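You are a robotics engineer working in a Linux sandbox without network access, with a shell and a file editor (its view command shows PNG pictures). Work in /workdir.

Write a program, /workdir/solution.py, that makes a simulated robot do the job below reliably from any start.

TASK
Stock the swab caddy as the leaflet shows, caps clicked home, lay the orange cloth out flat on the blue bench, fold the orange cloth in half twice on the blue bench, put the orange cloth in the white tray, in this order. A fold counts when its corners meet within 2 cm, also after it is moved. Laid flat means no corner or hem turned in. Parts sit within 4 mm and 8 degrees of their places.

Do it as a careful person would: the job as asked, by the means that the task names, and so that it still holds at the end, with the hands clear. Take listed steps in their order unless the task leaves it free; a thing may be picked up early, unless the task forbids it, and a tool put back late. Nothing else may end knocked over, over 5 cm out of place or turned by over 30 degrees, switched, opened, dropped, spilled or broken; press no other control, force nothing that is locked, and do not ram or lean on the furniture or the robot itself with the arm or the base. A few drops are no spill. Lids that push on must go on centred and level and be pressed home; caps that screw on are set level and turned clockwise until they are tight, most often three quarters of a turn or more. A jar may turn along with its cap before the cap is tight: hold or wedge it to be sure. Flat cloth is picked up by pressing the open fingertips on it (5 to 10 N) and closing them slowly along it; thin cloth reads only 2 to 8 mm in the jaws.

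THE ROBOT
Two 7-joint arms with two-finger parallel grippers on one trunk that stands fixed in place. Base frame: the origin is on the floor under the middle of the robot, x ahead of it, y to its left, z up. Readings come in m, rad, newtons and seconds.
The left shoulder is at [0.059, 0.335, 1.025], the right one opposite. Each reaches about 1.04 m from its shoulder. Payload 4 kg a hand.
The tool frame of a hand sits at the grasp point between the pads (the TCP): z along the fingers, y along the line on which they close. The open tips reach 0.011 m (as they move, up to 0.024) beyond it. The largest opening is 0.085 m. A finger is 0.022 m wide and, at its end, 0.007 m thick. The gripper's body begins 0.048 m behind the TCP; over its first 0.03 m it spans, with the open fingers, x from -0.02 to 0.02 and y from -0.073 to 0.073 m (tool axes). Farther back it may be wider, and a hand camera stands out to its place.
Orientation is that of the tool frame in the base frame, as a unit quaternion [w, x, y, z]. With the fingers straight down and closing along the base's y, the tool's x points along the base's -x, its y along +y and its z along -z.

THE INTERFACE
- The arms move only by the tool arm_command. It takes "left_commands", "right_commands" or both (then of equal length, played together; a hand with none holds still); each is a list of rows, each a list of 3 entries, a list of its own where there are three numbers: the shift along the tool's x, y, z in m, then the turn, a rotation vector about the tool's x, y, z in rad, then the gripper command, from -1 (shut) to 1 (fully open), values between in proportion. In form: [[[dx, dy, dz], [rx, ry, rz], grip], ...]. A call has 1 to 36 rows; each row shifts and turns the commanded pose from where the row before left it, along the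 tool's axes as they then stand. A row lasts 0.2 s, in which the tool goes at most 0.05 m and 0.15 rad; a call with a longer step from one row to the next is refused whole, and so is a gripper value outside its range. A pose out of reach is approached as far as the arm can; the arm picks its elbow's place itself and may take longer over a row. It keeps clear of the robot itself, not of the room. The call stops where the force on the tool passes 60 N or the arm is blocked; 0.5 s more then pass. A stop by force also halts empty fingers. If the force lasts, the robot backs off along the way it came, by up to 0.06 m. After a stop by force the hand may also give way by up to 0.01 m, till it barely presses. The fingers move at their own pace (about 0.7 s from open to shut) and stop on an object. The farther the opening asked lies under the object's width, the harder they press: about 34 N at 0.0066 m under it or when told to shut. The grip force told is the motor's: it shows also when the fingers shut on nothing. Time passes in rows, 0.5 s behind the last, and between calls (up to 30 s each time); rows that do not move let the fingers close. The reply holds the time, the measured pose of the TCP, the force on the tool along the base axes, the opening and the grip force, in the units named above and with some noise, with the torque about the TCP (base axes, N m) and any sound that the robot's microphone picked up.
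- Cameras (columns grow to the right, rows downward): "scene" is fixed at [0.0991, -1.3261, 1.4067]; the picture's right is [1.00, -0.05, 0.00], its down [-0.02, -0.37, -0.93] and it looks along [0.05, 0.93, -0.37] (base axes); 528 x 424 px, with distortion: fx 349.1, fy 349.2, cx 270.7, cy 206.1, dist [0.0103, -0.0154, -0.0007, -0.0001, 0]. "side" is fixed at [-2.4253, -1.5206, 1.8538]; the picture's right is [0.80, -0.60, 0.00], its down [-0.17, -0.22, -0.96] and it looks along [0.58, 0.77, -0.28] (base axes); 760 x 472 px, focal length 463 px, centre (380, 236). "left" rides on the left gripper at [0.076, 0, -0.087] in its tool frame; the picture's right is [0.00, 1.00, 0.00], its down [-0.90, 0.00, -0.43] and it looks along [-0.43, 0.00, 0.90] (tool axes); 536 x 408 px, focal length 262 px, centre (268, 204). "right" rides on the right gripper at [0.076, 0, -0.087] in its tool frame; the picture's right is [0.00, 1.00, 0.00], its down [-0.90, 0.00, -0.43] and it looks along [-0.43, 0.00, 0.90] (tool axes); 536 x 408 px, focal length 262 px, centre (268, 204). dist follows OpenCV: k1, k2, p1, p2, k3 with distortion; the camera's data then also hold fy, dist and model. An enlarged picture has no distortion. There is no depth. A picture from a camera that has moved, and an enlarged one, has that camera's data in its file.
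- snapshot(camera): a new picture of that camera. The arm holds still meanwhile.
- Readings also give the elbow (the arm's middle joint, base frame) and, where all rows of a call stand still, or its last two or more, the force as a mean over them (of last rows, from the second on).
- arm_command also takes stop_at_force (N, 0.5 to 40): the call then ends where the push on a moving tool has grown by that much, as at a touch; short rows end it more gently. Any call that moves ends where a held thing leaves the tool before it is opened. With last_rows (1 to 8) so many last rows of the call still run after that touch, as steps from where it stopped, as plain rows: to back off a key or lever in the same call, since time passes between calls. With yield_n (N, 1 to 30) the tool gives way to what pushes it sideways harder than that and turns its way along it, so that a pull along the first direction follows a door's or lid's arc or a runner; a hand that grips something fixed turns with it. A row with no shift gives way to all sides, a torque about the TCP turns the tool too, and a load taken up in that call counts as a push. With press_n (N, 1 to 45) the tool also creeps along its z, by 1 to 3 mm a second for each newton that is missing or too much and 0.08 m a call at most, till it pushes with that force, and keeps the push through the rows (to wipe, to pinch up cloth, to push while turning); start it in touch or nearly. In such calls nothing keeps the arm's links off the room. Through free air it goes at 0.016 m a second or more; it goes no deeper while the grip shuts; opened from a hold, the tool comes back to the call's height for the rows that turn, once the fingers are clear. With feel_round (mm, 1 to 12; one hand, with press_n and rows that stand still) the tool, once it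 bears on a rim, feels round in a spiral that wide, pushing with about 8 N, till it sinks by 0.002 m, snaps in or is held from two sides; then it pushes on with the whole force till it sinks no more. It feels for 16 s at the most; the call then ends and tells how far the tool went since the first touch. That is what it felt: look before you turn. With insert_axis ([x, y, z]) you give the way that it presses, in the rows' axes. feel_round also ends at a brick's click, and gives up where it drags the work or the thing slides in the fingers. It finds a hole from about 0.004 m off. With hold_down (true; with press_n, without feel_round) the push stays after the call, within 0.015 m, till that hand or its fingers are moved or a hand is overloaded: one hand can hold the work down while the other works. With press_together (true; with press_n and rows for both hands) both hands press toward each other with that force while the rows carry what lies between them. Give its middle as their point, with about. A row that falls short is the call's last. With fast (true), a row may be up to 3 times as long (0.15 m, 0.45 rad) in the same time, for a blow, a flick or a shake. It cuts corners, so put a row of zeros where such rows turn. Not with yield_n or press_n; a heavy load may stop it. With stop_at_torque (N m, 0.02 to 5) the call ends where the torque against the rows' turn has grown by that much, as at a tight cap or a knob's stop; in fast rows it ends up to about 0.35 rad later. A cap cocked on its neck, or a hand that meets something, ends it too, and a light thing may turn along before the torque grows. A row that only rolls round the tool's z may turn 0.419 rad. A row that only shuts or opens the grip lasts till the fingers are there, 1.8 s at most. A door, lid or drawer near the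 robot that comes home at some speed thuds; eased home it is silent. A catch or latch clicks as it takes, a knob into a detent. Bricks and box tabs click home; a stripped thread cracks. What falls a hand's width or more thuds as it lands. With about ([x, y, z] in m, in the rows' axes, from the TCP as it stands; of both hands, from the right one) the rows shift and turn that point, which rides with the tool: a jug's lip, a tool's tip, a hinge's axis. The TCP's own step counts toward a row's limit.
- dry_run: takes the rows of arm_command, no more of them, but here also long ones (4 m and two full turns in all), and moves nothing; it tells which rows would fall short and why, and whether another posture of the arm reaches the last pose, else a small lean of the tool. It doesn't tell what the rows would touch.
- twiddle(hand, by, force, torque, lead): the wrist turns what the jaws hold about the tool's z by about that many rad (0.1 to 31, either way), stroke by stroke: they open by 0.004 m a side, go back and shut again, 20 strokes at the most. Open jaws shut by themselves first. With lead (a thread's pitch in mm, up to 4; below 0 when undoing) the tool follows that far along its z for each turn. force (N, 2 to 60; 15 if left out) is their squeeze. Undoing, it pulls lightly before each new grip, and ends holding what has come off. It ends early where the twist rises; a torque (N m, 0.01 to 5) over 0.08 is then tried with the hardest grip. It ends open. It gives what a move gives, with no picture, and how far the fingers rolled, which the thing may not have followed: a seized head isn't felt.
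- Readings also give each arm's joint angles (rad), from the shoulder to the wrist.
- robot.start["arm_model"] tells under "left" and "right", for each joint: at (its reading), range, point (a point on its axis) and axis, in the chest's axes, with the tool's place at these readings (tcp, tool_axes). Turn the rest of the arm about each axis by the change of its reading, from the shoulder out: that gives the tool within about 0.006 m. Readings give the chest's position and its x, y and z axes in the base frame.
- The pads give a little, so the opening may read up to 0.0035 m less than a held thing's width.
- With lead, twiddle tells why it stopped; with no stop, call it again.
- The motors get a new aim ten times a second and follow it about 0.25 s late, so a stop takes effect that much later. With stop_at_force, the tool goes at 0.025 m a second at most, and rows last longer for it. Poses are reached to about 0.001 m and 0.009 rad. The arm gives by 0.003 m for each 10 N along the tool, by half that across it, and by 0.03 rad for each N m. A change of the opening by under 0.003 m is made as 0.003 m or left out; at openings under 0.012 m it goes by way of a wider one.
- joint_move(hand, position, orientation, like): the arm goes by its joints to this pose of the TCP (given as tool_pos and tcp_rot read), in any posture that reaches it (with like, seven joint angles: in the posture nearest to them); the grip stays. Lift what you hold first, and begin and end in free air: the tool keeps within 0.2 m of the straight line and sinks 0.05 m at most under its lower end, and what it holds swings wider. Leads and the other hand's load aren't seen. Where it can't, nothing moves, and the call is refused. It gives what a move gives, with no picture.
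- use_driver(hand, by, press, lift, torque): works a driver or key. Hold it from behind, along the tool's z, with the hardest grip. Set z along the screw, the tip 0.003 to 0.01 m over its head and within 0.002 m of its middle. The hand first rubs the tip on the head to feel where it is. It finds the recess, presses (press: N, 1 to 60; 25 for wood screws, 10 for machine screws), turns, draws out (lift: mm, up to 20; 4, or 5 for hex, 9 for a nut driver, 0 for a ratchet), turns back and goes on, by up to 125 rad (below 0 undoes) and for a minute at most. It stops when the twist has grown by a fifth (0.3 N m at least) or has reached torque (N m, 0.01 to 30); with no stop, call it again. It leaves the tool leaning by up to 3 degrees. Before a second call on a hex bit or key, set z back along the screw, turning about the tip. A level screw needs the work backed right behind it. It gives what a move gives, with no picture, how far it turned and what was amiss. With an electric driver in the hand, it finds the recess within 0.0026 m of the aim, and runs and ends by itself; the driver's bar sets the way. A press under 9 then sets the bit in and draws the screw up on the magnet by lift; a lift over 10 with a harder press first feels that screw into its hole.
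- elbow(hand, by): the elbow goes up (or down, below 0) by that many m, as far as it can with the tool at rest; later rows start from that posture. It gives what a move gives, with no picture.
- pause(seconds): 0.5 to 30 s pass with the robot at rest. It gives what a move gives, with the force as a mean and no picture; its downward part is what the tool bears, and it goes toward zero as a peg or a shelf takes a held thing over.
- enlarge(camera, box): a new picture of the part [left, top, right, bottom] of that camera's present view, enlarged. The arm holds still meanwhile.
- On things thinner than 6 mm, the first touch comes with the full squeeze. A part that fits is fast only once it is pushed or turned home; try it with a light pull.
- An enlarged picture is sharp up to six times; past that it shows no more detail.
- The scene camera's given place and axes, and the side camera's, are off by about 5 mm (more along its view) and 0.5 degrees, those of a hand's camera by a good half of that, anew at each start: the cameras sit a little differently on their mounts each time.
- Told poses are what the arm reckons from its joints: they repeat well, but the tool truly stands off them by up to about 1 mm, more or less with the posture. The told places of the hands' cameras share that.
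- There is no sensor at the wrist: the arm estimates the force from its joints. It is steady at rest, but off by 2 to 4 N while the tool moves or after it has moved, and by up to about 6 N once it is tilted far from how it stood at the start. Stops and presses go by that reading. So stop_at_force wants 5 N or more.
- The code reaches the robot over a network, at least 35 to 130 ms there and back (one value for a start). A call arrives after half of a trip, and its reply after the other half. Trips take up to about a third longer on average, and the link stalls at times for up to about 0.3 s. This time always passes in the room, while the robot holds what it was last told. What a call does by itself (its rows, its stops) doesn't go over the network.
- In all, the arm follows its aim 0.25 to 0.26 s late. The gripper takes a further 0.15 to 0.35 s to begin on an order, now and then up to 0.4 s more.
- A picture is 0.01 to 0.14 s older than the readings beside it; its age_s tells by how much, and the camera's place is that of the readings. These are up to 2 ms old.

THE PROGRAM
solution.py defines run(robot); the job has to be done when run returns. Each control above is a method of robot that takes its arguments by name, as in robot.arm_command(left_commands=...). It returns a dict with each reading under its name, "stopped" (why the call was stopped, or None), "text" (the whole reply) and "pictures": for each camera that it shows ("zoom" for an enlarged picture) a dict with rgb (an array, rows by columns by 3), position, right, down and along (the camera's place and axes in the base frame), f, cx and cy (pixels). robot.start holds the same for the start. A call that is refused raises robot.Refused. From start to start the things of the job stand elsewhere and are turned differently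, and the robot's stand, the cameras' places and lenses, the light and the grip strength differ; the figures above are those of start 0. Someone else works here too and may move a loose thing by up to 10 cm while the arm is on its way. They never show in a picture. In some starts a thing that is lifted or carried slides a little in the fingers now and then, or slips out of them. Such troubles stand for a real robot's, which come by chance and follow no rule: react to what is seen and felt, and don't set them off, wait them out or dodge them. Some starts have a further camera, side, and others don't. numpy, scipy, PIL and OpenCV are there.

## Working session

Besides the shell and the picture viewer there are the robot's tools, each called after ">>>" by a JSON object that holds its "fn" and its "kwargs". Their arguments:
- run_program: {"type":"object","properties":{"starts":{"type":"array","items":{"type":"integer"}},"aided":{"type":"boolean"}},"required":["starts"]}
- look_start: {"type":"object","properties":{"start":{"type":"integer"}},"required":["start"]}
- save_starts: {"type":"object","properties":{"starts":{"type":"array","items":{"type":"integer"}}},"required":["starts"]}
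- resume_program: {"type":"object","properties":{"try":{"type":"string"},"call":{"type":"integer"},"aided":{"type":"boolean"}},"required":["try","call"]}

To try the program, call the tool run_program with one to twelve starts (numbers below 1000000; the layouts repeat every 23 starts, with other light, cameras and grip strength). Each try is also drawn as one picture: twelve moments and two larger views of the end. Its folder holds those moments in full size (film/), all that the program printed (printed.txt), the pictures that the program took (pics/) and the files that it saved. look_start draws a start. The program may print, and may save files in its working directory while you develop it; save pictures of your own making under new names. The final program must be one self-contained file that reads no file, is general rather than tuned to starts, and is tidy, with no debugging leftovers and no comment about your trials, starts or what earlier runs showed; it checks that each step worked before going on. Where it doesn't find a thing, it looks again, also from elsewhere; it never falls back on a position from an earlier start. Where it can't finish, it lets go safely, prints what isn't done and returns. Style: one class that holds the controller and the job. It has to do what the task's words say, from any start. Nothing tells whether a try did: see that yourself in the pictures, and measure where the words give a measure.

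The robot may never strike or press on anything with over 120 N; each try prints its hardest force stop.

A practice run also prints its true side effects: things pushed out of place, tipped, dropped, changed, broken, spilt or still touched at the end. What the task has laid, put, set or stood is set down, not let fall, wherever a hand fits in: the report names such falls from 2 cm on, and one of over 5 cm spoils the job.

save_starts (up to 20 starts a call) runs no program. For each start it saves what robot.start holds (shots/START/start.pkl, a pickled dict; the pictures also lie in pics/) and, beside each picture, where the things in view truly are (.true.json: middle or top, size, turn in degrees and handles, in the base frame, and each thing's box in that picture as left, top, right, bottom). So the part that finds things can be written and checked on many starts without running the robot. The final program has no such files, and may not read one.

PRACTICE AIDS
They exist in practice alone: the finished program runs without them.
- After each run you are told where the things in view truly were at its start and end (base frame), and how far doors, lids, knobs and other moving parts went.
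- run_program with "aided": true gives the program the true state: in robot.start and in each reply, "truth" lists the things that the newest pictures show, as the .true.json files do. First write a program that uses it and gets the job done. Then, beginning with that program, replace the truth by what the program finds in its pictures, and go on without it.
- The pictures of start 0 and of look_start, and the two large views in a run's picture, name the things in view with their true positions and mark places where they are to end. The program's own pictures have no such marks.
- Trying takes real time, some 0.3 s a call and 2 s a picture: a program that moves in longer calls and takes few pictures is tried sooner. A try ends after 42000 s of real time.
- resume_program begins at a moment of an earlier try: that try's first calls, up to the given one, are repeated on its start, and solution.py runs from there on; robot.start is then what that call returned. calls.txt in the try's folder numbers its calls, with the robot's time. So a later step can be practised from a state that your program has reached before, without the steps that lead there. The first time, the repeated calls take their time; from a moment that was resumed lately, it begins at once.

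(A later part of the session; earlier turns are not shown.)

View /workdir/v/m.png

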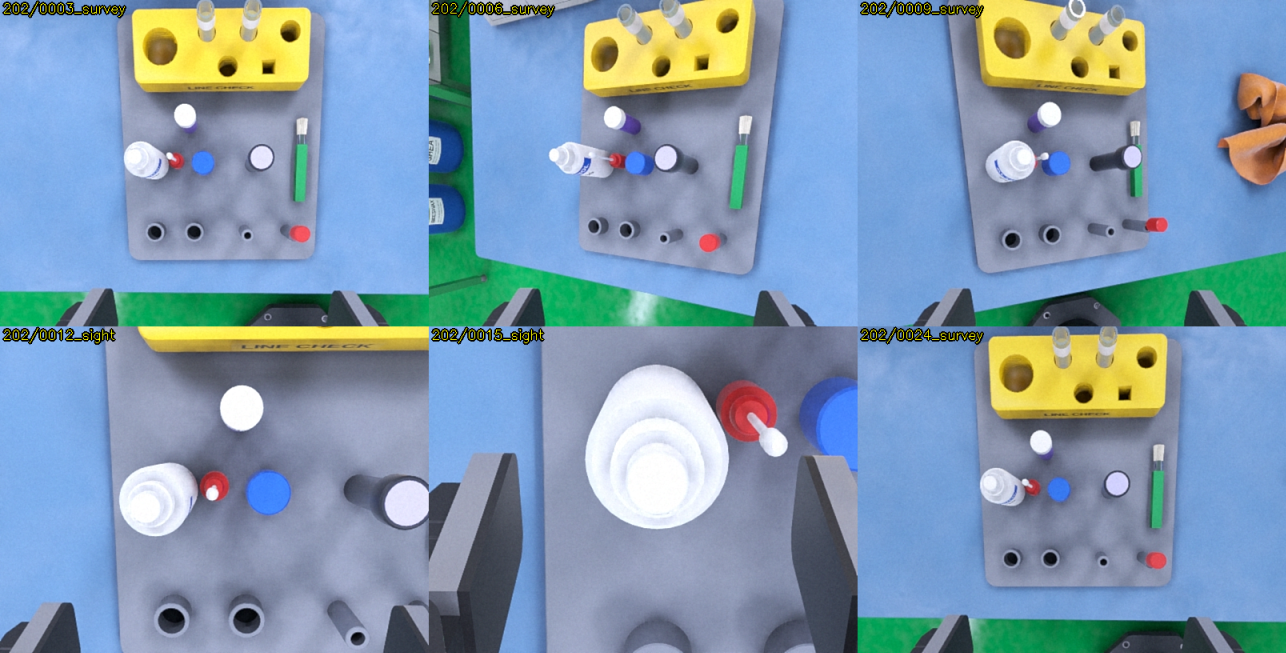

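```bash
cd /workdir && ls && wc -l src/*.py old/solution_076.py solution.py && diff -r old/src_076 src | grep -v lib.py | head -300
```

```text
__pycache__
base.py
build.sh
cad.py
chk.py
chk2.py
cs.sh
cs2.sh
ed.py
fs.py
fs2.py
fs3.py
kin.py
lg.sh
mont.py
old
pics
pl.py
r.sh
res.py
runs
s.sh
sh.py
shots
simik.py
simik2.py
simik3.py
simik4.py
solution.py
src
start0
summ.py
t.py
t1.py
t10.py
t11.py
t12.py
t13.py
t14.py
t15.py
t16.py
t17.py
t18.py
t19.py
t2.py
t20.py
t3.py
t4.py
t5.py
t6.py
t7.py
t8.py
t9.py
tl.py
v
x1.py
x1_fold2.py
x2.py
x_cad.py
x_cl.py
x_drop.py
x_fail.py
x_res.py
   189 src/1_geometry.py
   361 src/2_caddy.py
   163 src/3_cloth.py
   150 src/4_robot.py
   475 src/5_stock.py
   453 src/6_cloth.py
    25 src/9_end.py
    57 src/dev.py
  1816 src/lib.py
  1767 old/solution_076.py
  1921 solution.py
  7377 total
diff -r old/src_076/2_caddy.py src/2_caddy.py
250a251,288
> def find_askew(views, kind, spots):
>     """The pose at any tilt and height over these spots that fits the pictures best."""
>     low, high, _, colour, _ = PARTS[kind].bands[0]
>     points = (spots[:, None] + np.outer(np.arange(0.008, 0.07, 0.004), UP)).reshape(-1, 3)
>     presence = sum(np.nan_to_num(sample(view, view.maps[colour], points)) for view in views)
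>     chance = np.random.default_rng(0)
>     centres = points[chance.choice(np.argsort(-presence)[:400], 6000)]
>     axes = unit(chance.normal(size=centres.shape))
>     for spread in (0.004, 0.003, 0.002, 0.0015, 0.001, 0.0):
>         scores = colour_scores(views, kind, centres - (low + high) / 2 * axes, axes, True)
>         keep = np.argsort(-scores)[:30].repeat(30)
>         shifts, turns = chance.normal(0.0, spread, (2, len(keep), 3))
>         centres, axes = centres[keep] + shifts, unit(axes[keep] + 60 * turns)
>     return SimpleNamespace(kind=kind, foot=centres[0] - (low + high) / 2 * axes[0], axis=axes[0], lying=True,
>                            score=scores.max())
> 
> 
> def is_askew(thing):
>     """Whether a fallen part leans on something or stands on its head."""
>     return thing.lying and abs(thing.axis[2]) > 0.25
> 
> 
> def find_loose(views, kind, spots):
>     """The part as it stands, lies or leans on one of these spots, or None."""
>     trials = [find_part(views, kind, spots, lying) for lying in (False, True)]
>     thing = max(trials, key=lambda trial: trial.score - 0.1 * trial.lying)
>     if kind != "cap":
>         other = find_askew(views, kind, spots)
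>         if is_askew(other) and other.axis[2] < 0.97 and other.score > max(trial.score for trial in trials) + 0.1:
>             thing = other
>     return thing if thing.score - 0.1 * thing.lying > 0.35 else None
> 
> 
> def plane_across(axis):
>     across = unit(np.cross(axis, [0.6, 0.8, 0.001]))
>     return np.array([across, np.cross(axis, across)])
> 
> 
253,254c291
<     across = unit(np.cross(axis, [0.6, 0.8, 0.001]))
<     ring = (PARTS[kind].width / 2 + margin) * heading(np.arange(0, 360, 30)) @ [across, np.cross(axis, across)]
---
>     ring = (PARTS[kind].width / 2 + margin) * heading(np.arange(0, 360, 30)) @ plane_across(axis)
260c297
<     start = PARTS[kind].bands[0][0] * axis[2]
---
>     start = PARTS[kind].bands[0][0] * max(axis[2], 0.0)
320,323c357,359
<     """Whether this end of a lying cap shows the dark circle of its bore."""
<     plane = [UP, np.cross(UP, axis)]
<     centres = (end + grid(*[np.arange(-0.004, 0.0041, 0.0003)] * 2) @ plane)[:, None]
<     ring = heading(np.arange(0, 360, 10)) @ plane
---
>     """Whether this end of the cap shows the dark circle of its bore."""
>     centres = (end + grid(*[np.arange(-0.004, 0.0041, 0.0003)] * 2) @ plane_across(axis))[:, None]
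>     ring = heading(np.arange(0, 360, 10)) @ plane_across(axis)
diff -r old/src_076/5_stock.py src/5_stock.py
87,89c87,88
<                 trials = [find_part(views, kind, spots, lying) for lying in (False, True)]
<                 thing = max(trials, key=lambda trial: trial.score - 0.1 * trial.lying)
<                 if thing.score - 0.1 * thing.lying > 0.35:
---
>                 thing = find_loose(views, kind, spots)
>                 if thing is not None:
109a109,110
>                     if kind == "cap":
>                         self.tell_ends(hand, thing)
118,122c119
<         if not self.sight(hand, thing, 180):
<             return False
<         if thing.kind == "cap":
<             self.tell_ends(hand, thing)
<         return True
---
>         return self.sight(hand, thing, 180)
125c122
<         """Points a lying cap's axis at its closed end."""
---
>         """Points the cap's axis at its closed end."""
127,128c124,125
<         middle, away = thing.foot + half * thing.axis, thing.axis * np.sign(thing.axis[0] or 1.0)
<         end, angles = middle - half * away, attitude(bearing(away), 30)
---
>         middle, away = thing.foot + half * thing.axis, thing.axis * np.sign(thing.axis @ [1, 0, -1] or 1.0)
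>         end, angles = middle - half * away, attitude(bearing(away) * thing.lying, 30)
131c128
<         thing.foot = middle - half * thing.axis
---
>         thing.foot, thing.lying = middle - half * thing.axis, bool(thing.axis[2] < 0.5)
139a137,138
>             if is_askew(thing):
>                 return colour_scores([view], thing.kind, thing.foot[None], thing.axis[None], True)[0] > 0.2
175c174
<                 rows += [np.r_[(thing.foot + t * thing.axis)[:2], radius, thing.foot[2] + radius]
---
>                 rows += [np.insert(thing.foot + t * thing.axis + radius * UP, 2, radius)
191c190
<         beyond = min(0.012, part.width / 2 - 0.0035) if thing.lying else 0.012
---
>         beyond = min(0.004 if is_askew(thing) else 0.012, part.width / 2 - 0.0035 if thing.lying else 0.012)
205a205,206
>         if is_askew(thing):
>             return None
227c228
<             turn = angle_between(heading(angles[0]), thing.axis) if thing.lying else 0.0
---
>             turn = angle_between(heading(angles[0]), thing.axis) if thing.lying and not is_askew(thing) else 0.0
295c296,301
<         if thing.lying:
---
>         if is_askew(thing):
>             spins = sorted(range(-195, 151, 15), key=abs)
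>             holds = [attitude(spin, lean) for lean in (20, 35, 0, -20) for spin in spins]
>             holds = [angles for angles in holds
>                      if (np.abs(rotation_of(angles).inv().apply(thing.axis)) < (1.0, 0.14, 0.87)).all()]
>         elif thing.lying:
306c312,315
<         A lying part is turned so that it can be stood up from there; a swab cannot stand there and goes back."""
---
>         A fallen part is laid level and so that it can be stood up from there; a swab cannot stand and goes back."""
>         def axis_at(spin, lean):
>             return rotation_of(attitude(spin, lean)).apply(self.held[1])
> 
308a318,319
>         if is_askew(thing):
>             slant = min(range(-30, 51, 5), key=lambda lean: abs(axis_at(0, lean)[2]))
312,316c323,328
<             for spin in (-180, 0, -90, 90) if thing.lying else (0,):
<                 axis = at_height(heading(spin), 0.0) if thing.lying else UP
<                 foot = spot + thing.lying * (part.width / 2 * UP - part.grasp * axis)
<                 if all(self.room(hand, thing, foot, axis, attitude(spin, lean), part.width + 0.012, obstacles) > -2
<                        for lean in (slant, -30 if thing.lying else 20)):
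---
>             for way in (-180, 0, -90, 90) if thing.lying else (0,):
>                 spin = spin_along(heading(way - thing.lying * bearing(axis_at(0, slant))))
>                 axis = axis_at(spin, slant)
>                 foot = spot + thing.lying * ((part.width / 2 + part.grasp * max(axis[2], 0)) * UP - part.grasp * axis)
>                 if all(self.room(hand, thing, foot, axis, hold, part.width + 0.012, obstacles) > -2
>                        for hold in (attitude(spin, slant), attitude(way, -30 if thing.lying else 20))):
329c341
<             follows = (shift + (shift @ thing.axis) * thing.axis) / 2
---
>             follows = (shift + (shift @ along) * along) / 2
341c353,354
<         ways = [0.03 * thing.axis, 0.06 * thing.axis, 0.09 * thing.axis, 0.024 * np.cross(UP, thing.axis)]
---
>         along = at_height(heading(bearing(thing.axis)), 0.0)
>         ways = [0.03 * along, 0.06 * along, 0.09 * along, 0.024 * np.cross(UP, along)]
439a440,477
> def find_askew(views, kind, spots):
>     """The pose at any tilt and height over these spots that fits the pictures best."""
>     low, high, _, colour, _ = PARTS[kind].bands[0]
>     points = (spots[:, None] + np.outer(np.arange(0.008, 0.07, 0.004), UP)).reshape(-1, 3)
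>     presence = sum(np.nan_to_num(sample(view, view.maps[colour], points)) for view in views)
>     chance = np.random.default_rng(0)
>     centres = points[chance.choice(np.argsort(-presence)[:400], 6000)]
>     axes = unit(chance.normal(size=centres.shape))
>     for spread in (0.004, 0.003, 0.002, 0.0015, 0.001, 0.0):
>         scores = colour_scores(views, kind, centres - (low + high) / 2 * axes, axes, True)
>         keep = np.argsort(-scores)[:30].repeat(30)
>         shifts, turns = chance.normal(0.0, spread, (2, len(keep), 3))
>         centres, axes = centres[keep] + shifts, unit(axes[keep] + 60 * turns)
>     return SimpleNamespace(kind=kind, foot=centres[0] - (low + high) / 2 * axes[0], axis=axes[0], lying=True,
>                            score=scores.max())
> 
> 
> def is_askew(thing):
>     """Whether a fallen part leans on something or stands on its head."""
>     return thing.lying and abs(thing.axis[2]) > 0.25
> 
> 
> def find_loose(views, kind, spots):
>     """The part as it stands, lies or leans on one of these spots, or None."""
>     trials = [find_part(views, kind, spots, lying) for lying in (False, True)]
>     thing = max(trials, key=lambda trial: trial.score - 0.1 * trial.lying)
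>     if kind != "cap":
>         other = find_askew(views, kind, spots)
>         if is_askew(other) and other.axis[2] < 0.97 and other.score > max(trial.score for trial in trials) + 0.1:
>             thing = other
>     return thing if thing.score - 0.1 * thing.lying > 0.35 else None
> 
> 
> def plane_across(axis):
>     across = unit(np.cross(axis, [0.6, 0.8, 0.001]))
>     return np.array([across, np.cross(axis, across)])
> 
> 
442,443c480
<     across = unit(np.cross(axis, [0.6, 0.8, 0.001]))
<     ring = (PARTS[kind].width / 2 + margin) * heading(np.arange(0, 360, 30)) @ [across, np.cross(axis, across)]
---
>     ring = (PARTS[kind].width / 2 + margin) * heading(np.arange(0, 360, 30)) @ plane_across(axis)
449c486
<     start = PARTS[kind].bands[0][0] * axis[2]
---
>     start = PARTS[kind].bands[0][0] * max(axis[2], 0.0)
509,512c546,548
<     """Whether this end of a lying cap shows the dark circle of its bore."""
<     plane = [UP, np.cross(UP, axis)]
<     centres = (end + grid(*[np.arange(-0.004, 0.0041, 0.0003)] * 2) @ plane)[:, None]
<     ring = heading(np.arange(0, 360, 10)) @ plane
---
>     """Whether this end of the cap shows the dark circle of its bore."""
>     centres = (end + grid(*[np.arange(-0.004, 0.0041, 0.0003)] * 2) @ plane_across(axis))[:, None]
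>     ring = heading(np.arange(0, 360, 10)) @ plane_across(axis)
914,916c950,951
<                 trials = [find_part(views, kind, spots, lying) for lying in (False, True)]
<                 thing = max(trials, key=lambda trial: trial.score - 0.1 * trial.lying)
<                 if thing.score - 0.1 * thing.lying > 0.35:
---
>                 thing = find_loose(views, kind, spots)
>                 if thing is not None:
936a972,973
>                     if kind == "cap":
>                         self.tell_ends(hand, thing)
945,949c982
<         if not self.sight(hand, thing, 180):
<             return False
<         if thing.kind == "cap":
<             self.tell_ends(hand, thing)
<         return True
---
>         return self.sight(hand, thing, 180)
952c985
<         """Points a lying cap's axis at its closed end."""
---
>         """Points the cap's axis at its closed end."""
954,955c987,988
<         middle, away = thing.foot + half * thing.axis, thing.axis * np.sign(thing.axis[0] or 1.0)
<         end, angles = middle - half * away, attitude(bearing(away), 30)
---
>         middle, away = thing.foot + half * thing.axis, thing.axis * np.sign(thing.axis @ [1, 0, -1] or 1.0)
>         end, angles = middle - half * away, attitude(bearing(away) * thing.lying, 30)
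958c991
<         thing.foot = middle - half * thing.axis
---
>         thing.foot, thing.lying = middle - half * thing.axis, bool(thing.axis[2] < 0.5)
966a1000,1001
>             if is_askew(thing):
>                 return colour_scores([view], thing.kind, thing.foot[None], thing.axis[None], True)[0] > 0.2
1002c1037
<                 rows += [np.r_[(thing.foot + t * thing.axis)[:2], radius, thing.foot[2] + radius]
---
>                 rows += [np.insert(thing.foot + t * thing.axis + radius * UP, 2, radius)
1018c1053
<         beyond = min(0.012, part.width / 2 - 0.0035) if thing.lying else 0.012
---
>         beyond = min(0.004 if is_askew(thing) else 0.012, part.width / 2 - 0.0035 if thing.lying else 0.012)
1032a1068,1069
>         if is_askew(thing):
>             return None
1054c1091
<             turn = angle_between(heading(angles[0]), thing.axis) if thing.lying else 0.0
---
>             turn = angle_between(heading(angles[0]), thing.axis) if thing.lying and not is_askew(thing) else 0.0
1122c1159,1164
<         if thing.lying:
---
>         if is_askew(thing):
>             spins = sorted(range(-195, 151, 15), key=abs)
>             holds = [attitude(spin, lean) for lean in (20, 35, 0, -20) for spin in spins]
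>             holds = [angles for angles in holds
>                      if (np.abs(rotation_of(angles).inv().apply(thing.axis)) < (1.0, 0.14, 0.87)).all()]
>         elif thing.lying:
1133c1175,1178
<         A lying part is turned so that it can be stood up from there; a swab cannot stand there and goes back."""
---
>         A fallen part is laid level and so that it can be stood up from there; a swab cannot stand and goes back."""
>         def axis_at(spin, lean):
>             return rotation_of(attitude(spin, lean)).apply(self.held[1])
> 
1135a1181,1182
>         if is_askew(thing):
>             slant = min(range(-30, 51, 5), key=lambda lean: abs(axis_at(0, lean)[2]))
1139,1143c1186,1191
<             for spin in (-180, 0, -90, 90) if thing.lying else (0,):
<                 axis = at_height(heading(spin), 0.0) if thing.lying else UP
<                 foot = spot + thing.lying * (part.width / 2 * UP - part.grasp * axis)
<                 if all(self.room(hand, thing, foot, axis, attitude(spin, lean), part.width + 0.012, obstacles) > -2
<                        for lean in (slant, -30 if thing.lying else 20)):
---
>             for way in (-180, 0, -90, 90) if thing.lying else (0,):
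>                 spin = spin_along(heading(way - thing.lying * bearing(axis_at(0, slant))))
>                 axis = axis_at(spin, slant)
>                 foot = spot + thing.lying * ((part.width / 2 + part.grasp * max(axis[2], 0)) * UP - part.grasp * axis)
>                 if all(self.room(hand, thing, foot, axis, hold, part.width + 0.012, obstacles) > -2
>                        for hold in (attitude(spin, slant), attitude(way, -30 if thing.lying else 20))):
1156c1204
<             follows = (shift + (shift @ thing.axis) * thing.axis) / 2
---
>             follows = (shift + (shift @ along) * along) / 2
1168c1216,1217
<         ways = [0.03 * thing.axis, 0.06 * thing.axis, 0.09 * thing.axis, 0.024 * np.cross(UP, thing.axis)]
---
>         along = at_height(heading(bearing(thing.axis)), 0.0)
>         ways = [0.03 * along, 0.06 * along, 0.09 * along, 0.024 * np.cross(UP, along)]
```

```bash
cd /workdir && cp old/solution_076.py solution.py && cat src/5_stock.py
```

```text
    # ------------------------------------------------------------ finding the caddy and its parts

    def find_caddy(self, hand):
        """Finds the caddy, feels its height and calibrates the hand's camera on its edges."""
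        for y in (0.3, 0.05, 0.55):
            self.move(hand, ([0.6, y * SIDE[hand], 1.04], attitude(0, 20)))
            view = self.look(hand)
            self.caddy = rough_caddy(view, np.arange(0.66, 0.9, 0.015))
            if self.caddy is not None:
                break
        else:
            raise Unfinished("the caddy was not found")
        pictures = [view.picture] + self.circle_caddy(hand, 22)
        self.caddy, self.mount[hand], _ = fit_caddy(pictures, self.caddy, self.mount[hand], True, True)
        angles = attitude(self.caddy[3], 20)
        edge = rotation_of(angles).apply([-0.011, 0, fingertip_depth(0)])
        spot = from_caddy(self.caddy, [-0.018, 0.028]) - edge
        self.opening[hand] = 0.0
        self.travel(hand, spot + 0.03 * UP, angles, self.caddy[2] + 0.15)
        if self.feel(hand, spot - 0.025 * UP, angles):
            raise Unfinished("the caddy was not felt where it was seen")
        self.caddy[2] = self.pose(hand)[0][2] + edge[2]
        self.caddy, self.mount[hand], _ = fit_caddy(pictures, self.caddy, self.mount[hand], True)
        self.bench = self.caddy[2] - CADDY_HEIGHT - BOARD_THICKNESS
        self.shift(hand, 0.03 * UP)

    def circle_caddy(self, hand, lean):
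        """Three pictures of the caddy, between which the hand turns its camera round."""
        toward = bearing(self.caddy[:3] - shoulder(hand))
        pictures = []
        for spin in (80, 0, -80):
            angles = attitude(toward + SIDE[hand] * spin, lean, toward)
            self.move(hand, (viewpoint(self.caddy[:3], angles, 0.27, 120), angles))
            pictures.append(self.look(hand, self.caddy[:3], 0.12).picture)
        return pictures

    def calibrate(self, hand):
        """Calibrates a further hand's camera on the caddy."""
        _, mount, share = fit_caddy(self.circle_caddy(hand, 36), self.caddy, self.mount[hand], True)
        if share > 0.3:
            self.mount[hand] = mount
        self.park(hand, flipped=False)

    def track_caddy(self, view, hand):
        """Corrects the caddy's pose from a picture, and with it what stands on its board; False if it is unclear."""
        caddy, _, share = fit_caddy([view.picture], self.caddy, self.mount[hand])
        if share < 0.3:
            rough = rough_caddy(view, [self.caddy[2]])
            if rough is not None:
                caddy, _, share = fit_caddy([view.picture], rough, self.mount[hand])
        if share < 0.3:
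            return False
        for thing in self.loose:
            thing.foot = at_height(from_caddy(caddy, to_caddy(self.caddy, thing.foot)), thing.foot[2])
        self.caddy = caddy
        return True

    def seat(self, kind, hole):
        """Where a part's foot is once it is home."""
        return from_caddy(self.caddy, HOLES[hole]) + (PARTS[kind].seat - HOLE_DEPTH) * UP

    def survey(self, hand, aside):
        """Looks from three sides for the parts that are not in the caddy yet, and for room on the bench."""
        middle = from_caddy(self.caddy, BOARD_MIDDLE) + [-0.025, aside, 0]
        self.opening[hand] = FULL_OPENING
        views = []
        for tilt in (0, 25, -25):
            angles = np.array([0.0, 16.0, tilt])
            self.travel(hand, viewpoint(middle, angles, 0.38, 135), angles, self.bench + 0.2)
            views.append(self.look(hand, middle, 0.19))
        if not aside:
            self.track_caddy(views[0], hand)
            self.grey = board_grey(views[0], self.caddy)
            beside = on_ground(self.caddy, from_caddy(self.caddy, grid(np.arange(-0.22, -0.05, 0.02), SPARE_ROWS)))
            around = beside[:, None] + at_height(0.06 * heading(np.arange(0, 360, 15)), 0.0)
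            self.spare = beside[np.any([shows_bench(view, around) for view in views], 0).mean(1) > 0.95]
        spots = on_ground(self.caddy, middle[:2] + grid(np.arange(-0.18, 0.22, 0.003), np.arange(-0.26, 0.26, 0.003)))
        for view in views:
            self.tell_colours(view)
            for image in view.maps.values():
                image *= above_fingers(view, 0.28)
            for kind, hole in self.stocked:
                blank_out(view, kind, self.seat(kind, hole), UP)
        self.loose = []
        for kind in PARTS:
            for _ in range(sum(step[0] == kind and step not in self.stocked for step in LEAFLET)):
                thing = find_loose(views, kind, spots)
                if thing is not None:
                    self.loose.append(thing)
                    for view in views:
                        blank_out(view, kind, thing.foot, thing.axis)
        self.holders = self.holders or [(to_caddy(self.caddy, thing.foot), PARTS[thing.kind].holder)
                                        for thing in self.loose if PARTS[thing.kind].holder and not thing.lying]

    def tell_colours(self, view):
        """Gives a picture its colour maps, allowing for its exposure."""
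        ground = view.rgb[..., 1][above_fingers(view) & ~yellow_mask(view.rgb)]
        exposure = np.clip(np.median(ground) / self.grey[1], 0.75, 1.1) if len(ground) else 1.0
        view.maps = colour_maps(view, self.grey * exposure)

    def locate(self, hand, kind):
        """A loose part of this kind: the one last seen, else one found on the board or beside it."""
        for aside in (None, 0.0, -0.25, 0.2):
            if aside is not None:
                self.survey(hand, aside)
            things = [thing for thing in self.loose if thing.kind == kind]
            for thing in sorted(things, key=lambda thing: -thing.lying - thing.foot[1]):
                if not thing.lying or self.inspect(hand, thing):
                    if kind == "cap":
                        self.tell_ends(hand, thing)
                    return thing
        raise Unfinished(f"the {kind} was not found")

    def inspect(self, hand, thing):
        """Looks at a lying part from straight above; False if it is not there."""
        middle, angles = thing.foot + PARTS[thing.kind].length / 2 * thing.axis, attitude(0, 15)
        self.opening[hand] = FULL_OPENING
        self.travel(hand, *within_reach(hand, viewpoint(middle, angles, 0.26, 150), angles), self.bench + 0.16)
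        return self.sight(hand, thing, 180)

    def tell_ends(self, hand, thing):
        """Points the cap's axis at its closed end."""
        half = PARTS[thing.kind].length / 2
        middle, away = thing.foot + half * thing.axis, thing.axis * np.sign(thing.axis @ [1, 0, -1] or 1.0)
        end, angles = middle - half * away, attitude(bearing(away) * thing.lying, 30)
        self.travel(hand, *within_reach(hand, viewpoint(end, angles, 0.28, 60), angles), self.bench + 0.16)
        thing.axis = away if shows_bore(self.look(hand, end, 0.03), end, away) else -away
        thing.foot, thing.lying = middle - half * thing.axis, bool(thing.axis[2] < 0.5)

    def sight(self, hand, thing, spread=15):
        """Corrects a part's pose from close by; False if it is no longer there."""
        part = PARTS[thing.kind]
        if thing.lying:
            middle = thing.foot + sum(part.bands[0][:2]) / 2 * thing.axis
            view = self.look(hand, middle, length(middle - thing.foot) + 0.03)
            self.tell_colours(view)
            if is_askew(thing):
                return colour_scores([view], thing.kind, thing.foot[None], thing.axis[None], True)[0] > 0.2
            spots = on_ground(self.caddy, middle[:2] + grid(*[np.arange(-0.014, 0.0141, 0.002)] * 2))
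            bearings = bearing(thing.axis) + np.array([-spread, spread + 1])
            if thing.kind == "cap":
                bearings = bearing(grain_of(view, middle + 0.012 * UP, thing.axis)) + np.array([0, 1])
            found = find_part([view], thing.kind, spots, True, bearings)
            if found.score > 0.55:
                thing.foot, thing.axis = found.foot, found.axis
            return found.score > 0.45
        view = self.look(hand, thing.foot + part.length * UP, part.width / 2 + 0.016)
        foot = find_rim(view, thing.kind, thing.foot, 0.008)
        thing.foot = thing.foot if foot is None else foot
        return foot is not None

    def is_home(self, hand, kind, hole):
        """Whether the part is seen in its place in the caddy."""
        seat, angles = self.seat(kind, hole), attitude(0, 20)
        top = seat + PARTS[kind].length * UP
        self.travel(hand, viewpoint(top, angles, 0.19, 120), angles, self.bench + 0.18)
        view = self.look(hand, top - 0.015 * UP, 0.04)
        self.tell_colours(view)
        spots = seat + at_height(grid([-0.002, 0.002], [-0.002, 0.002]), 0.0)
        return (find_part([view], kind, spots, False).score > 0.38
                and (not PARTS[kind].rims or find_rim(view, kind, seat, 0.005) is not None))

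    # ------------------------------------------------------------ stocking the caddy

    def obstacles(self, *but):
        """What stands on the bench, as upright cylinders: rows of x, y, radius and top."""
        ground = self.caddy[2] - CADDY_HEIGHT
        rows = [np.r_[from_caddy(self.caddy, [0, y])[:2], 0.04, self.caddy[2]] for y in np.linspace(-0.07, 0.07, 9)]
        standing = [(kind, self.seat(kind, hole)) for kind, hole in self.stocked]
        for thing in self.loose:
            if any(thing is other for other in but):
                continue
            if thing.lying:
                rows += [np.insert(thing.foot + t * thing.axis + radius * UP, 2, radius)
                         for low, high, radius, *_ in PARTS[thing.kind].bands + PARTS[thing.kind].flanks
                         for t in np.linspace(low, high, 7)]
            else:
                standing.append((thing.kind, thing.foot))
        rows += [np.r_[foot[:2], PARTS[kind].width / 2, foot[2] + PARTS[kind].length] for kind, foot in standing]
        rows += [np.r_[from_caddy(self.caddy, spot)[:2], 0.012, ground + top] for spot, top in self.holders]
        if self.tray is not None:
            rim = grid(*[np.linspace(-1, 1, 15)] * 2)
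            rim = from_caddy(self.tray, rim[np.abs(rim).max(1) == 1] * TRAY_HALF)
            rows += [np.r_[x, y, 0.003, z] for x, y, z in rim]
        return np.array(rows)

    def hold_position(self, thing, foot, axis, angles):
        """The TCP position for holding a part that has this foot and axis."""
        part = PARTS[thing.kind]
        beyond = min(0.004 if is_askew(thing) else 0.012, part.width / 2 - 0.0035 if thing.lying else 0.012)
        return foot + part.grasp * axis - rotation_of(angles).apply(UP) * (fingertip_depth(part.width) - beyond)

    def room(self, hand, thing, foot, axis, angles, opening, obstacles):
        """How good a hold is, in mm: its clearance as far as that matters, less what it lacks in reach."""
        position = self.hold_position(thing, foot, axis, angles)
        others = obstacles[(length(obstacles[:, :2] - foot[:2]) > 0.006) | (obstacles[:, 2] > 0.03)]
        free = clearance(rotation_of(angles).apply(hand_points(opening)) + position, others)
        beyond = max(overreach(hand, position + rise * UP, angles) for rise in (0.0, 0.03 if thing.lying else 0.12))
        return 1000 * (min(free, 0.004) - 0.004 - 2 * max(beyond, 0.0))

    def plan_transfer(self, hand, thing, seat, obstacles):
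        """The hand's attitudes for taking and for seating a part, or None if no hold is free and within reach."""
        width = PARTS[thing.kind].width
        spins = self.caddy[3] + np.arange(-90, 91, 10)
        if is_askew(thing):
            return None
        if thing.lying:
            takes = [(lean, spin_along(thing.axis), lean - 90) for lean in (81, 70, 60)]
        else:
            takes = [(lean, spin, lean) for lean in (20, 25, 30) for spin in spins]
        puts = {(lean, spin): self.room(hand, thing, seat, UP, attitude(spin, lean), width + 0.007, obstacles)
                for lean in {take[0] for take in takes}
                for spin in (self.caddy[3:] if thing.kind == "brush" else spins)}
        best_value, best = -np.inf, None
        for lean, spin, slant in takes:
            take = self.room(hand, thing, thing.foot, thing.axis, attitude(spin, slant), width + 0.012, obstacles)
            for (put_lean, put_spin), put in puts.items():
                value = take + put - abs(slant) / 3 - abs(put_spin) / 30 - abs(put_spin - spin) / 4 * (not thing.lying)
                if put_lean == lean and min(take, put) > -5 and value > best_value:
                    best_value, best = value, (attitude(spin, slant), attitude(put_spin, lean))
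        return best

    def take(self, hand, thing, angles):
        """Comes down on a part in stages, looking again at each, and grips it; False if that failed."""
        part = PARTS[thing.kind]

        def hold(rise=0.0):
            turn = angle_between(heading(angles[0]), thing.axis) if thing.lying and not is_askew(thing) else 0.0
            aligned = attitude(angles[0] + turn, angles[1:] @ heading(angles[0]))
            return self.hold_position(thing, thing.foot, thing.axis, aligned) + rise * UP, aligned

        self.opening[hand] = part.width + 0.012
        over = self.bench + 0.16
        self.travel(hand, *within_reach(hand, *hold(over - hold()[0][2])), over)
        if not thing.lying and not self.sight(hand, thing):
            return False
        for rise in (0.03 + (part.length - part.grasp) * (not thing.lying), 0.0):
            if hold(rise)[0][2] > over - 0.02:
                continue
            self.move(hand, (at_height(hold()[0], self.pose(hand)[0][2]), self.pose(hand)[1]))
            if not self.come_down(hand, *hold(rise)):
                self.set_opening([hand], part.width + 0.005)
                if not self.come_down(hand, *hold(rise)):
                    return False
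            if (rise or not thing.lying) and not self.sight(hand, thing):
                return False
        if not thing.lying:
            self.move(hand, hold())
        self.set_opening([hand], 0.0)
        self.held = self.in_tool(hand, thing.foot, thing.axis)
        return self.holds(hand, thing.kind)

    def come_down(self, hand, position, angles):
        """Lowers the hand gently to a pose; False if something keeps it well above."""
        self.feel(hand, position, angles)
        return self.pose(hand)[0][2] < position[2] + 0.006

    def holds(self, hand, kind):
        return -0.007 < self.state[hand + "_opening"] - PARTS[kind].width < 0.003

    def in_tool(self, hand, foot, axis):
        """A part's foot and axis in the tool frame."""
        position, angles = self.pose(hand)
        return rotation_of(angles).inv().apply([foot - position, axis])

    def carry(self, hand, thing, foot, angles):
        """Carries the held part's foot to a place, no higher than its way needs; False if it was lost."""
        here, now = self.pose(hand)
        position = foot - rotation_of(angles).apply(self.held[0])
        obstacles = np.r_[self.obstacles(thing), [[*here[:2], 1.0, self.bench]]]
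        points = np.r_[hand_points(PARTS[thing.kind].width), body_points(thing.kind, *self.held)]
        for over in np.arange(max(here[2] + 0.02, position[2]), here[2] + 0.3, 0.005):
            way = [within_reach(hand, at_height(end, over), turn) for end, turn in ((here, now), (position, angles))]
            if all(clearance(rotation_of(pose[3:]).apply(points) + pose[:3], obstacles) > 0.008
                   for pose in np.linspace(np.concatenate(way[0]), np.concatenate(way[1]), 16)):
                break
        self.move(hand, (here + 0.012 * UP, now), *way, (position, angles), step=0.025)
        return self.holds(hand, thing.kind)

    def set_down(self, hand, thing, angles):
        """Sets the part that was taken in this attitude down in a spare place and lets go."""
        foot, angles = self.spare_place(hand, thing, angles)
        if self.carry(hand, thing, foot + (PARTS[thing.kind].holder * (not thing.lying) + 0.01) * UP, angles):
            self.feel(hand, foot - rotation_of(angles).apply(self.held[0]) - 0.015 * UP, angles)
        self.let_go(hand, thing.kind)

    def let_go(self, hand, kind):
        """Opens just enough to free the part and withdraws."""
        self.set_opening([hand], max(PARTS[kind].width + 0.007, self.opening[hand]))
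        position, angles = self.pose(hand)
        position = position + 0.02 * UP - 0.03 * rotation_of(angles).apply(UP) * (length(angles[1:]) > 45)
        self.move(hand, (position, angles), within_reach(hand, at_height(position, self.bench + 0.18), angles))

    def best_hold(self, hand, thing, obstacles):
        """The most room that a hold of the part has where it is, and the hand's attitude for that hold."""
        if is_askew(thing):
            spins = sorted(range(-195, 151, 15), key=abs)
            holds = [attitude(spin, lean) for lean in (20, 35, 0, -20) for spin in spins]
            holds = [angles for angles in holds
                     if (np.abs(rotation_of(angles).inv().apply(thing.axis)) < (1.0, 0.14, 0.87)).all()]
        elif thing.lying:
            holds = [attitude(spin_along(thing.axis), lean) for lean in (0, -10, 10, -20, 20, -30, 30, -40, 40)]
        else:
            holds = [attitude(spin, lean) for lean in (20, 35) for spin in sorted(range(-90, 91, 15), key=abs)]
        opening = PARTS[thing.kind].width + 0.012
        return max(((self.room(hand, thing, thing.foot, thing.axis, angles, opening, obstacles), angles)
                    for angles in holds), key=lambda hold: hold[0])

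    def spare_place(self, hand, thing, angles):
        """A foot and an attitude with which a part, taken in this attitude, can be set down on the bare bench.

        A fallen part is laid level and so that it can be stood up from there; a swab cannot stand and goes back."""
        def axis_at(spin, lean):
            return rotation_of(attitude(spin, lean)).apply(self.held[1])

        part, obstacles = PARTS[thing.kind], self.obstacles(thing)
        slant = angles[1:] @ heading(angles[0])
        if is_askew(thing):
            slant = min(range(-30, 51, 5), key=lambda lean: abs(axis_at(0, lean)[2]))
        for spot in sorted(self.spare, key=lambda spot: length(spot - thing.foot)):
            if clearance(spot[None], obstacles) < 0.075 or (thing.kind == "swab" and not thing.lying):
                continue
            for way in (-180, 0, -90, 90) if thing.lying else (0,):
                spin = spin_along(heading(way - thing.lying * bearing(axis_at(0, slant))))
                axis = axis_at(spin, slant)
                foot = spot + thing.lying * ((part.width / 2 + part.grasp * max(axis[2], 0)) * UP - part.grasp * axis)
                if all(self.room(hand, thing, foot, axis, hold, part.width + 0.012, obstacles) > -2
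                       for hold in (attitude(spin, slant), attitude(way, -30 if thing.lying else 20))):
                    return foot, attitude(spin, slant)
        return thing.foot, angles

    def move_aside(self, hand, thing, angles):
        if self.take(hand, thing, angles):
            self.set_down(hand, thing, angles)
        else:
            self.let_go(hand, thing.kind)

    def draw_clear(self, hand, thing):
        """Presses the shut fingertips on a lying part that is hemmed in, and slides or rolls it into the open."""
        def worth(shift, angles):
            follows = (shift + (shift @ along) * along) / 2
            shares = np.linspace(0, 1, 6)
            gaps = [clearance(core + share * follows, obstacles) for share in shares]
            fingers = rotation_of(angles).apply(hand_points(0.0)) + fingertips_at(top, angles)[0]
            free = min(clearance(fingers + share * shift, obstacles) for share in shares)
            moved = SimpleNamespace(kind=thing.kind, foot=thing.foot + follows, axis=thing.axis, lying=True)
            squeeze = min(min(gaps) - min(gaps[0], part.width / 2), 0.0) + 2 * min(free, 0.0)
            return max(self.best_hold(hand, moved, obstacles)[0], -15) + 1000 * squeeze - 30 * length(shift)

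        part, obstacles = PARTS[thing.kind], self.obstacles(thing)
        core = thing.foot + np.outer(np.linspace(0, part.length, 12), thing.axis)
        top = thing.foot + part.grasp * thing.axis + part.width / 2 * UP
        along = at_height(heading(bearing(thing.axis)), 0.0)
        ways = [0.03 * along, 0.06 * along, 0.09 * along, 0.024 * np.cross(UP, along)]
        spins = (bearing(thing.axis) + np.array([0, 45, 90, 135]) + 90) % 180 - 90
        shift, angles = max(((sign * way, within_reach(hand, top + sign * way + 0.04 * UP, attitude(spin))[1])
                             for way in ways for sign in (1, -1) for spin in spins), key=lambda move: worth(*move))
        self.opening[hand] = 0.0
        self.travel(hand, *fingertips_at(top + 0.04 * UP, angles), self.bench + 0.16)
        if not self.feel(hand, *fingertips_at(top - 0.008 * UP, angles)) and self.fingertips(hand)[2] < top[2] + 0.007:
            self.play({hand: [self.row(hand)] * 5}, press_n=5)
            self.shift(hand, shift, step=0.005, press_n=5)
        self.shift(hand, 0.015 * UP, step=0.005)
        self.move(hand, within_reach(hand, at_height(self.pose(hand)[0], self.bench + 0.18), angles))

    def make_room(self, hand, thing):
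        """Moves a part that cannot be stocked from where it is or, if it is hemmed in, what is most in the way."""
        def room_without(*others):
            return self.best_hold(hand, thing, self.obstacles(thing, *others))[0]

        grasp = thing.foot + PARTS[thing.kind].grasp * thing.axis
        near = [other for other in self.loose if (other.lying or other.kind != "swab") and other is not thing
                and length((other.foot + PARTS[other.kind].length / 2 * other.axis - grasp)[:2]) < 0.09]
        near.sort(key=lambda other: 50 * length((other.foot - grasp)[:2]) - room_without(other))
        for other in [thing] + near * int(room_without(*near) > room_without() + 1):
            room, angles = self.best_hold(hand, other, self.obstacles(other))
            if room > -4:
                return self.move_aside(hand, other, angles)
        if thing.lying:
            self.draw_clear(hand, thing)

    def aim(self, hand, thing, hole, angles, as_gripped):
        """From beside its hole, the pose that seats the held part: as it was gripped, or as the camera shows it now."""
        part, held = PARTS[thing.kind], self.held
        if not thing.lying:
            self.track_caddy(self.look(hand), hand)
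        seat = self.seat(thing.kind, hole)
        if not thing.lying and part.host:
            view = self.look(hand, seat + (part.mouth - part.seat) * UP, 0.03)
            host = find_rim(view, part.host, self.seat(part.host, hole), 0.004)
            seat = seat if host is None else at_height(host, seat[2])
        if not thing.lying and not as_gripped:
            position, now = self.pose(hand)
            top = position + rotation_of(now).apply(held[0] + part.length * held[1])
            view = self.look(hand, top - (part.length - part.rims[0][0]) * UP, part.width / 2 + 0.016)
            seen = find_held(view, thing.kind, top - part.length * UP, at_height(heading(now[0]), 0.0))
            held = self.in_tool(hand, *seen)
        upright = Rotation.from_rotvec(np.cross(rotation_of(angles).apply(held[1]), UP)) * rotation_of(angles)
        return seat - upright.apply(held[0]), attitude_of(upright)

    def insert(self, hand, thing, hole, angles):
        """Lowers the held part into its place, trying beside it where it catches; False if it did not get home."""
        part = PARTS[thing.kind]
        depth = part.mouth - part.seat
        beside = (depth + 0.012) * UP - at_height(0.018 * heading(angles[0]), 0.0)
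        for count, nudge in enumerate(NUDGES[:3] if thing.lying else NUDGES):
            if not self.carry(hand, thing, self.seat(thing.kind, hole) + beside, angles):
                return False
            home, upright = self.aim(hand, thing, hole, angles, as_gripped=count == 1)
            home[:2] += nudge
            for _ in range(2):
                self.move(hand, (home + (depth + 0.012) * UP, upright))
            for force in (TOUCH_FORCE, 11):
                if self.pose(hand)[0][2] > home[2] + 0.003:
                    self.feel(hand, home - 0.025 * UP, upright, force)
            if thing.lying and self.pose(hand)[0][2] > home[2] + depth / 2:
                self.play({hand: [self.row(hand)] * 3}, press_n=8, feel_round=5,
                          insert_axis=rotation_of(upright).inv().apply(-UP).tolist())
            if self.pose(hand)[0][2] < home[2] + depth / 2 and (not part.host or thing.lying or self.press_home(hand)):
                return True
            self.move(hand, (at_height(self.pose(hand)[0], home[2] + depth + 0.012), upright), step=0.015)
        return False

    def press_home(self, hand):
        """Pushes the held cap straight down, giving way sideways, till it clicks; False if it did not."""
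        to_tool = rotation_of(self.pose(hand)[1]).inv()
        pushed = np.zeros(3)
        while not self.clicked and pushed[2] > -0.05 and self.state[hand + "_force"][2] < 48:
            push = at_height(np.clip(0.0005 * np.array(self.state[hand + "_force"][:2]), -0.003, 0.003), -0.007)
            if not self.play({hand: [self.row(hand, to_tool.apply(push)), self.row(hand), self.row(hand)]}):
                return self.clicked
            pushed += push
        self.play({hand: [self.row(hand, to_tool.apply(-pushed / 4))] * 4})
        return self.clicked

    def transfer(self, hand, thing, hole):
        """Takes a part to its place, or aside if it does not go in; False if it could not be taken."""
        plan = self.plan_transfer(hand, thing, self.seat(thing.kind, hole), self.obstacles(thing))
        if plan is None:
            self.make_room(hand, thing)
            return False
        taken = self.take(hand, thing, plan[0])
        self.clicked = False
        if taken and not self.insert(hand, thing, hole, plan[1]) and self.holds(hand, thing.kind):
            self.set_down(hand, thing, plan[0])
        else:
            self.let_go(hand, thing.kind)
        return taken

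    def stock_part(self, hand, kind, hole):
        """One attempt at one step of the leaflet; True if the part is then seen in its place and a cap has clicked."""
        thing = self.locate(hand, kind)
        done = self.transfer(hand, thing, hole) and self.is_home(hand, kind, hole)
        for _ in range(3):
            if done and PARTS[kind].host and not self.clicked:
                thing.foot, thing.axis, thing.lying = self.seat(kind, hole) + 0.004 * UP, UP, False
                self.transfer(hand, thing, hole)
                done = self.is_home(hand, kind, hole)
        if done and PARTS[kind].host and not self.clicked:
            raise Unfinished(f"the {kind} did not click home")
        self.loose = [other for other in self.loose if done and other is not thing]
        return done

    def stock_caddy(self):
        hand = "left"
        for each in HANDS:
            self.get_ready(each)
        self.find_caddy(hand)
        self.park(hand, flipped=False)
        self.calibrate("right")
        for kind, hole in LEAFLET:
            if not any(self.stock_part(hand, kind, hole) for _ in range(12)):
                raise Unfinished(f"the {kind} is not home in the caddy")
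            self.stocked.append((kind, hole))
        self.steps_done = 1
```

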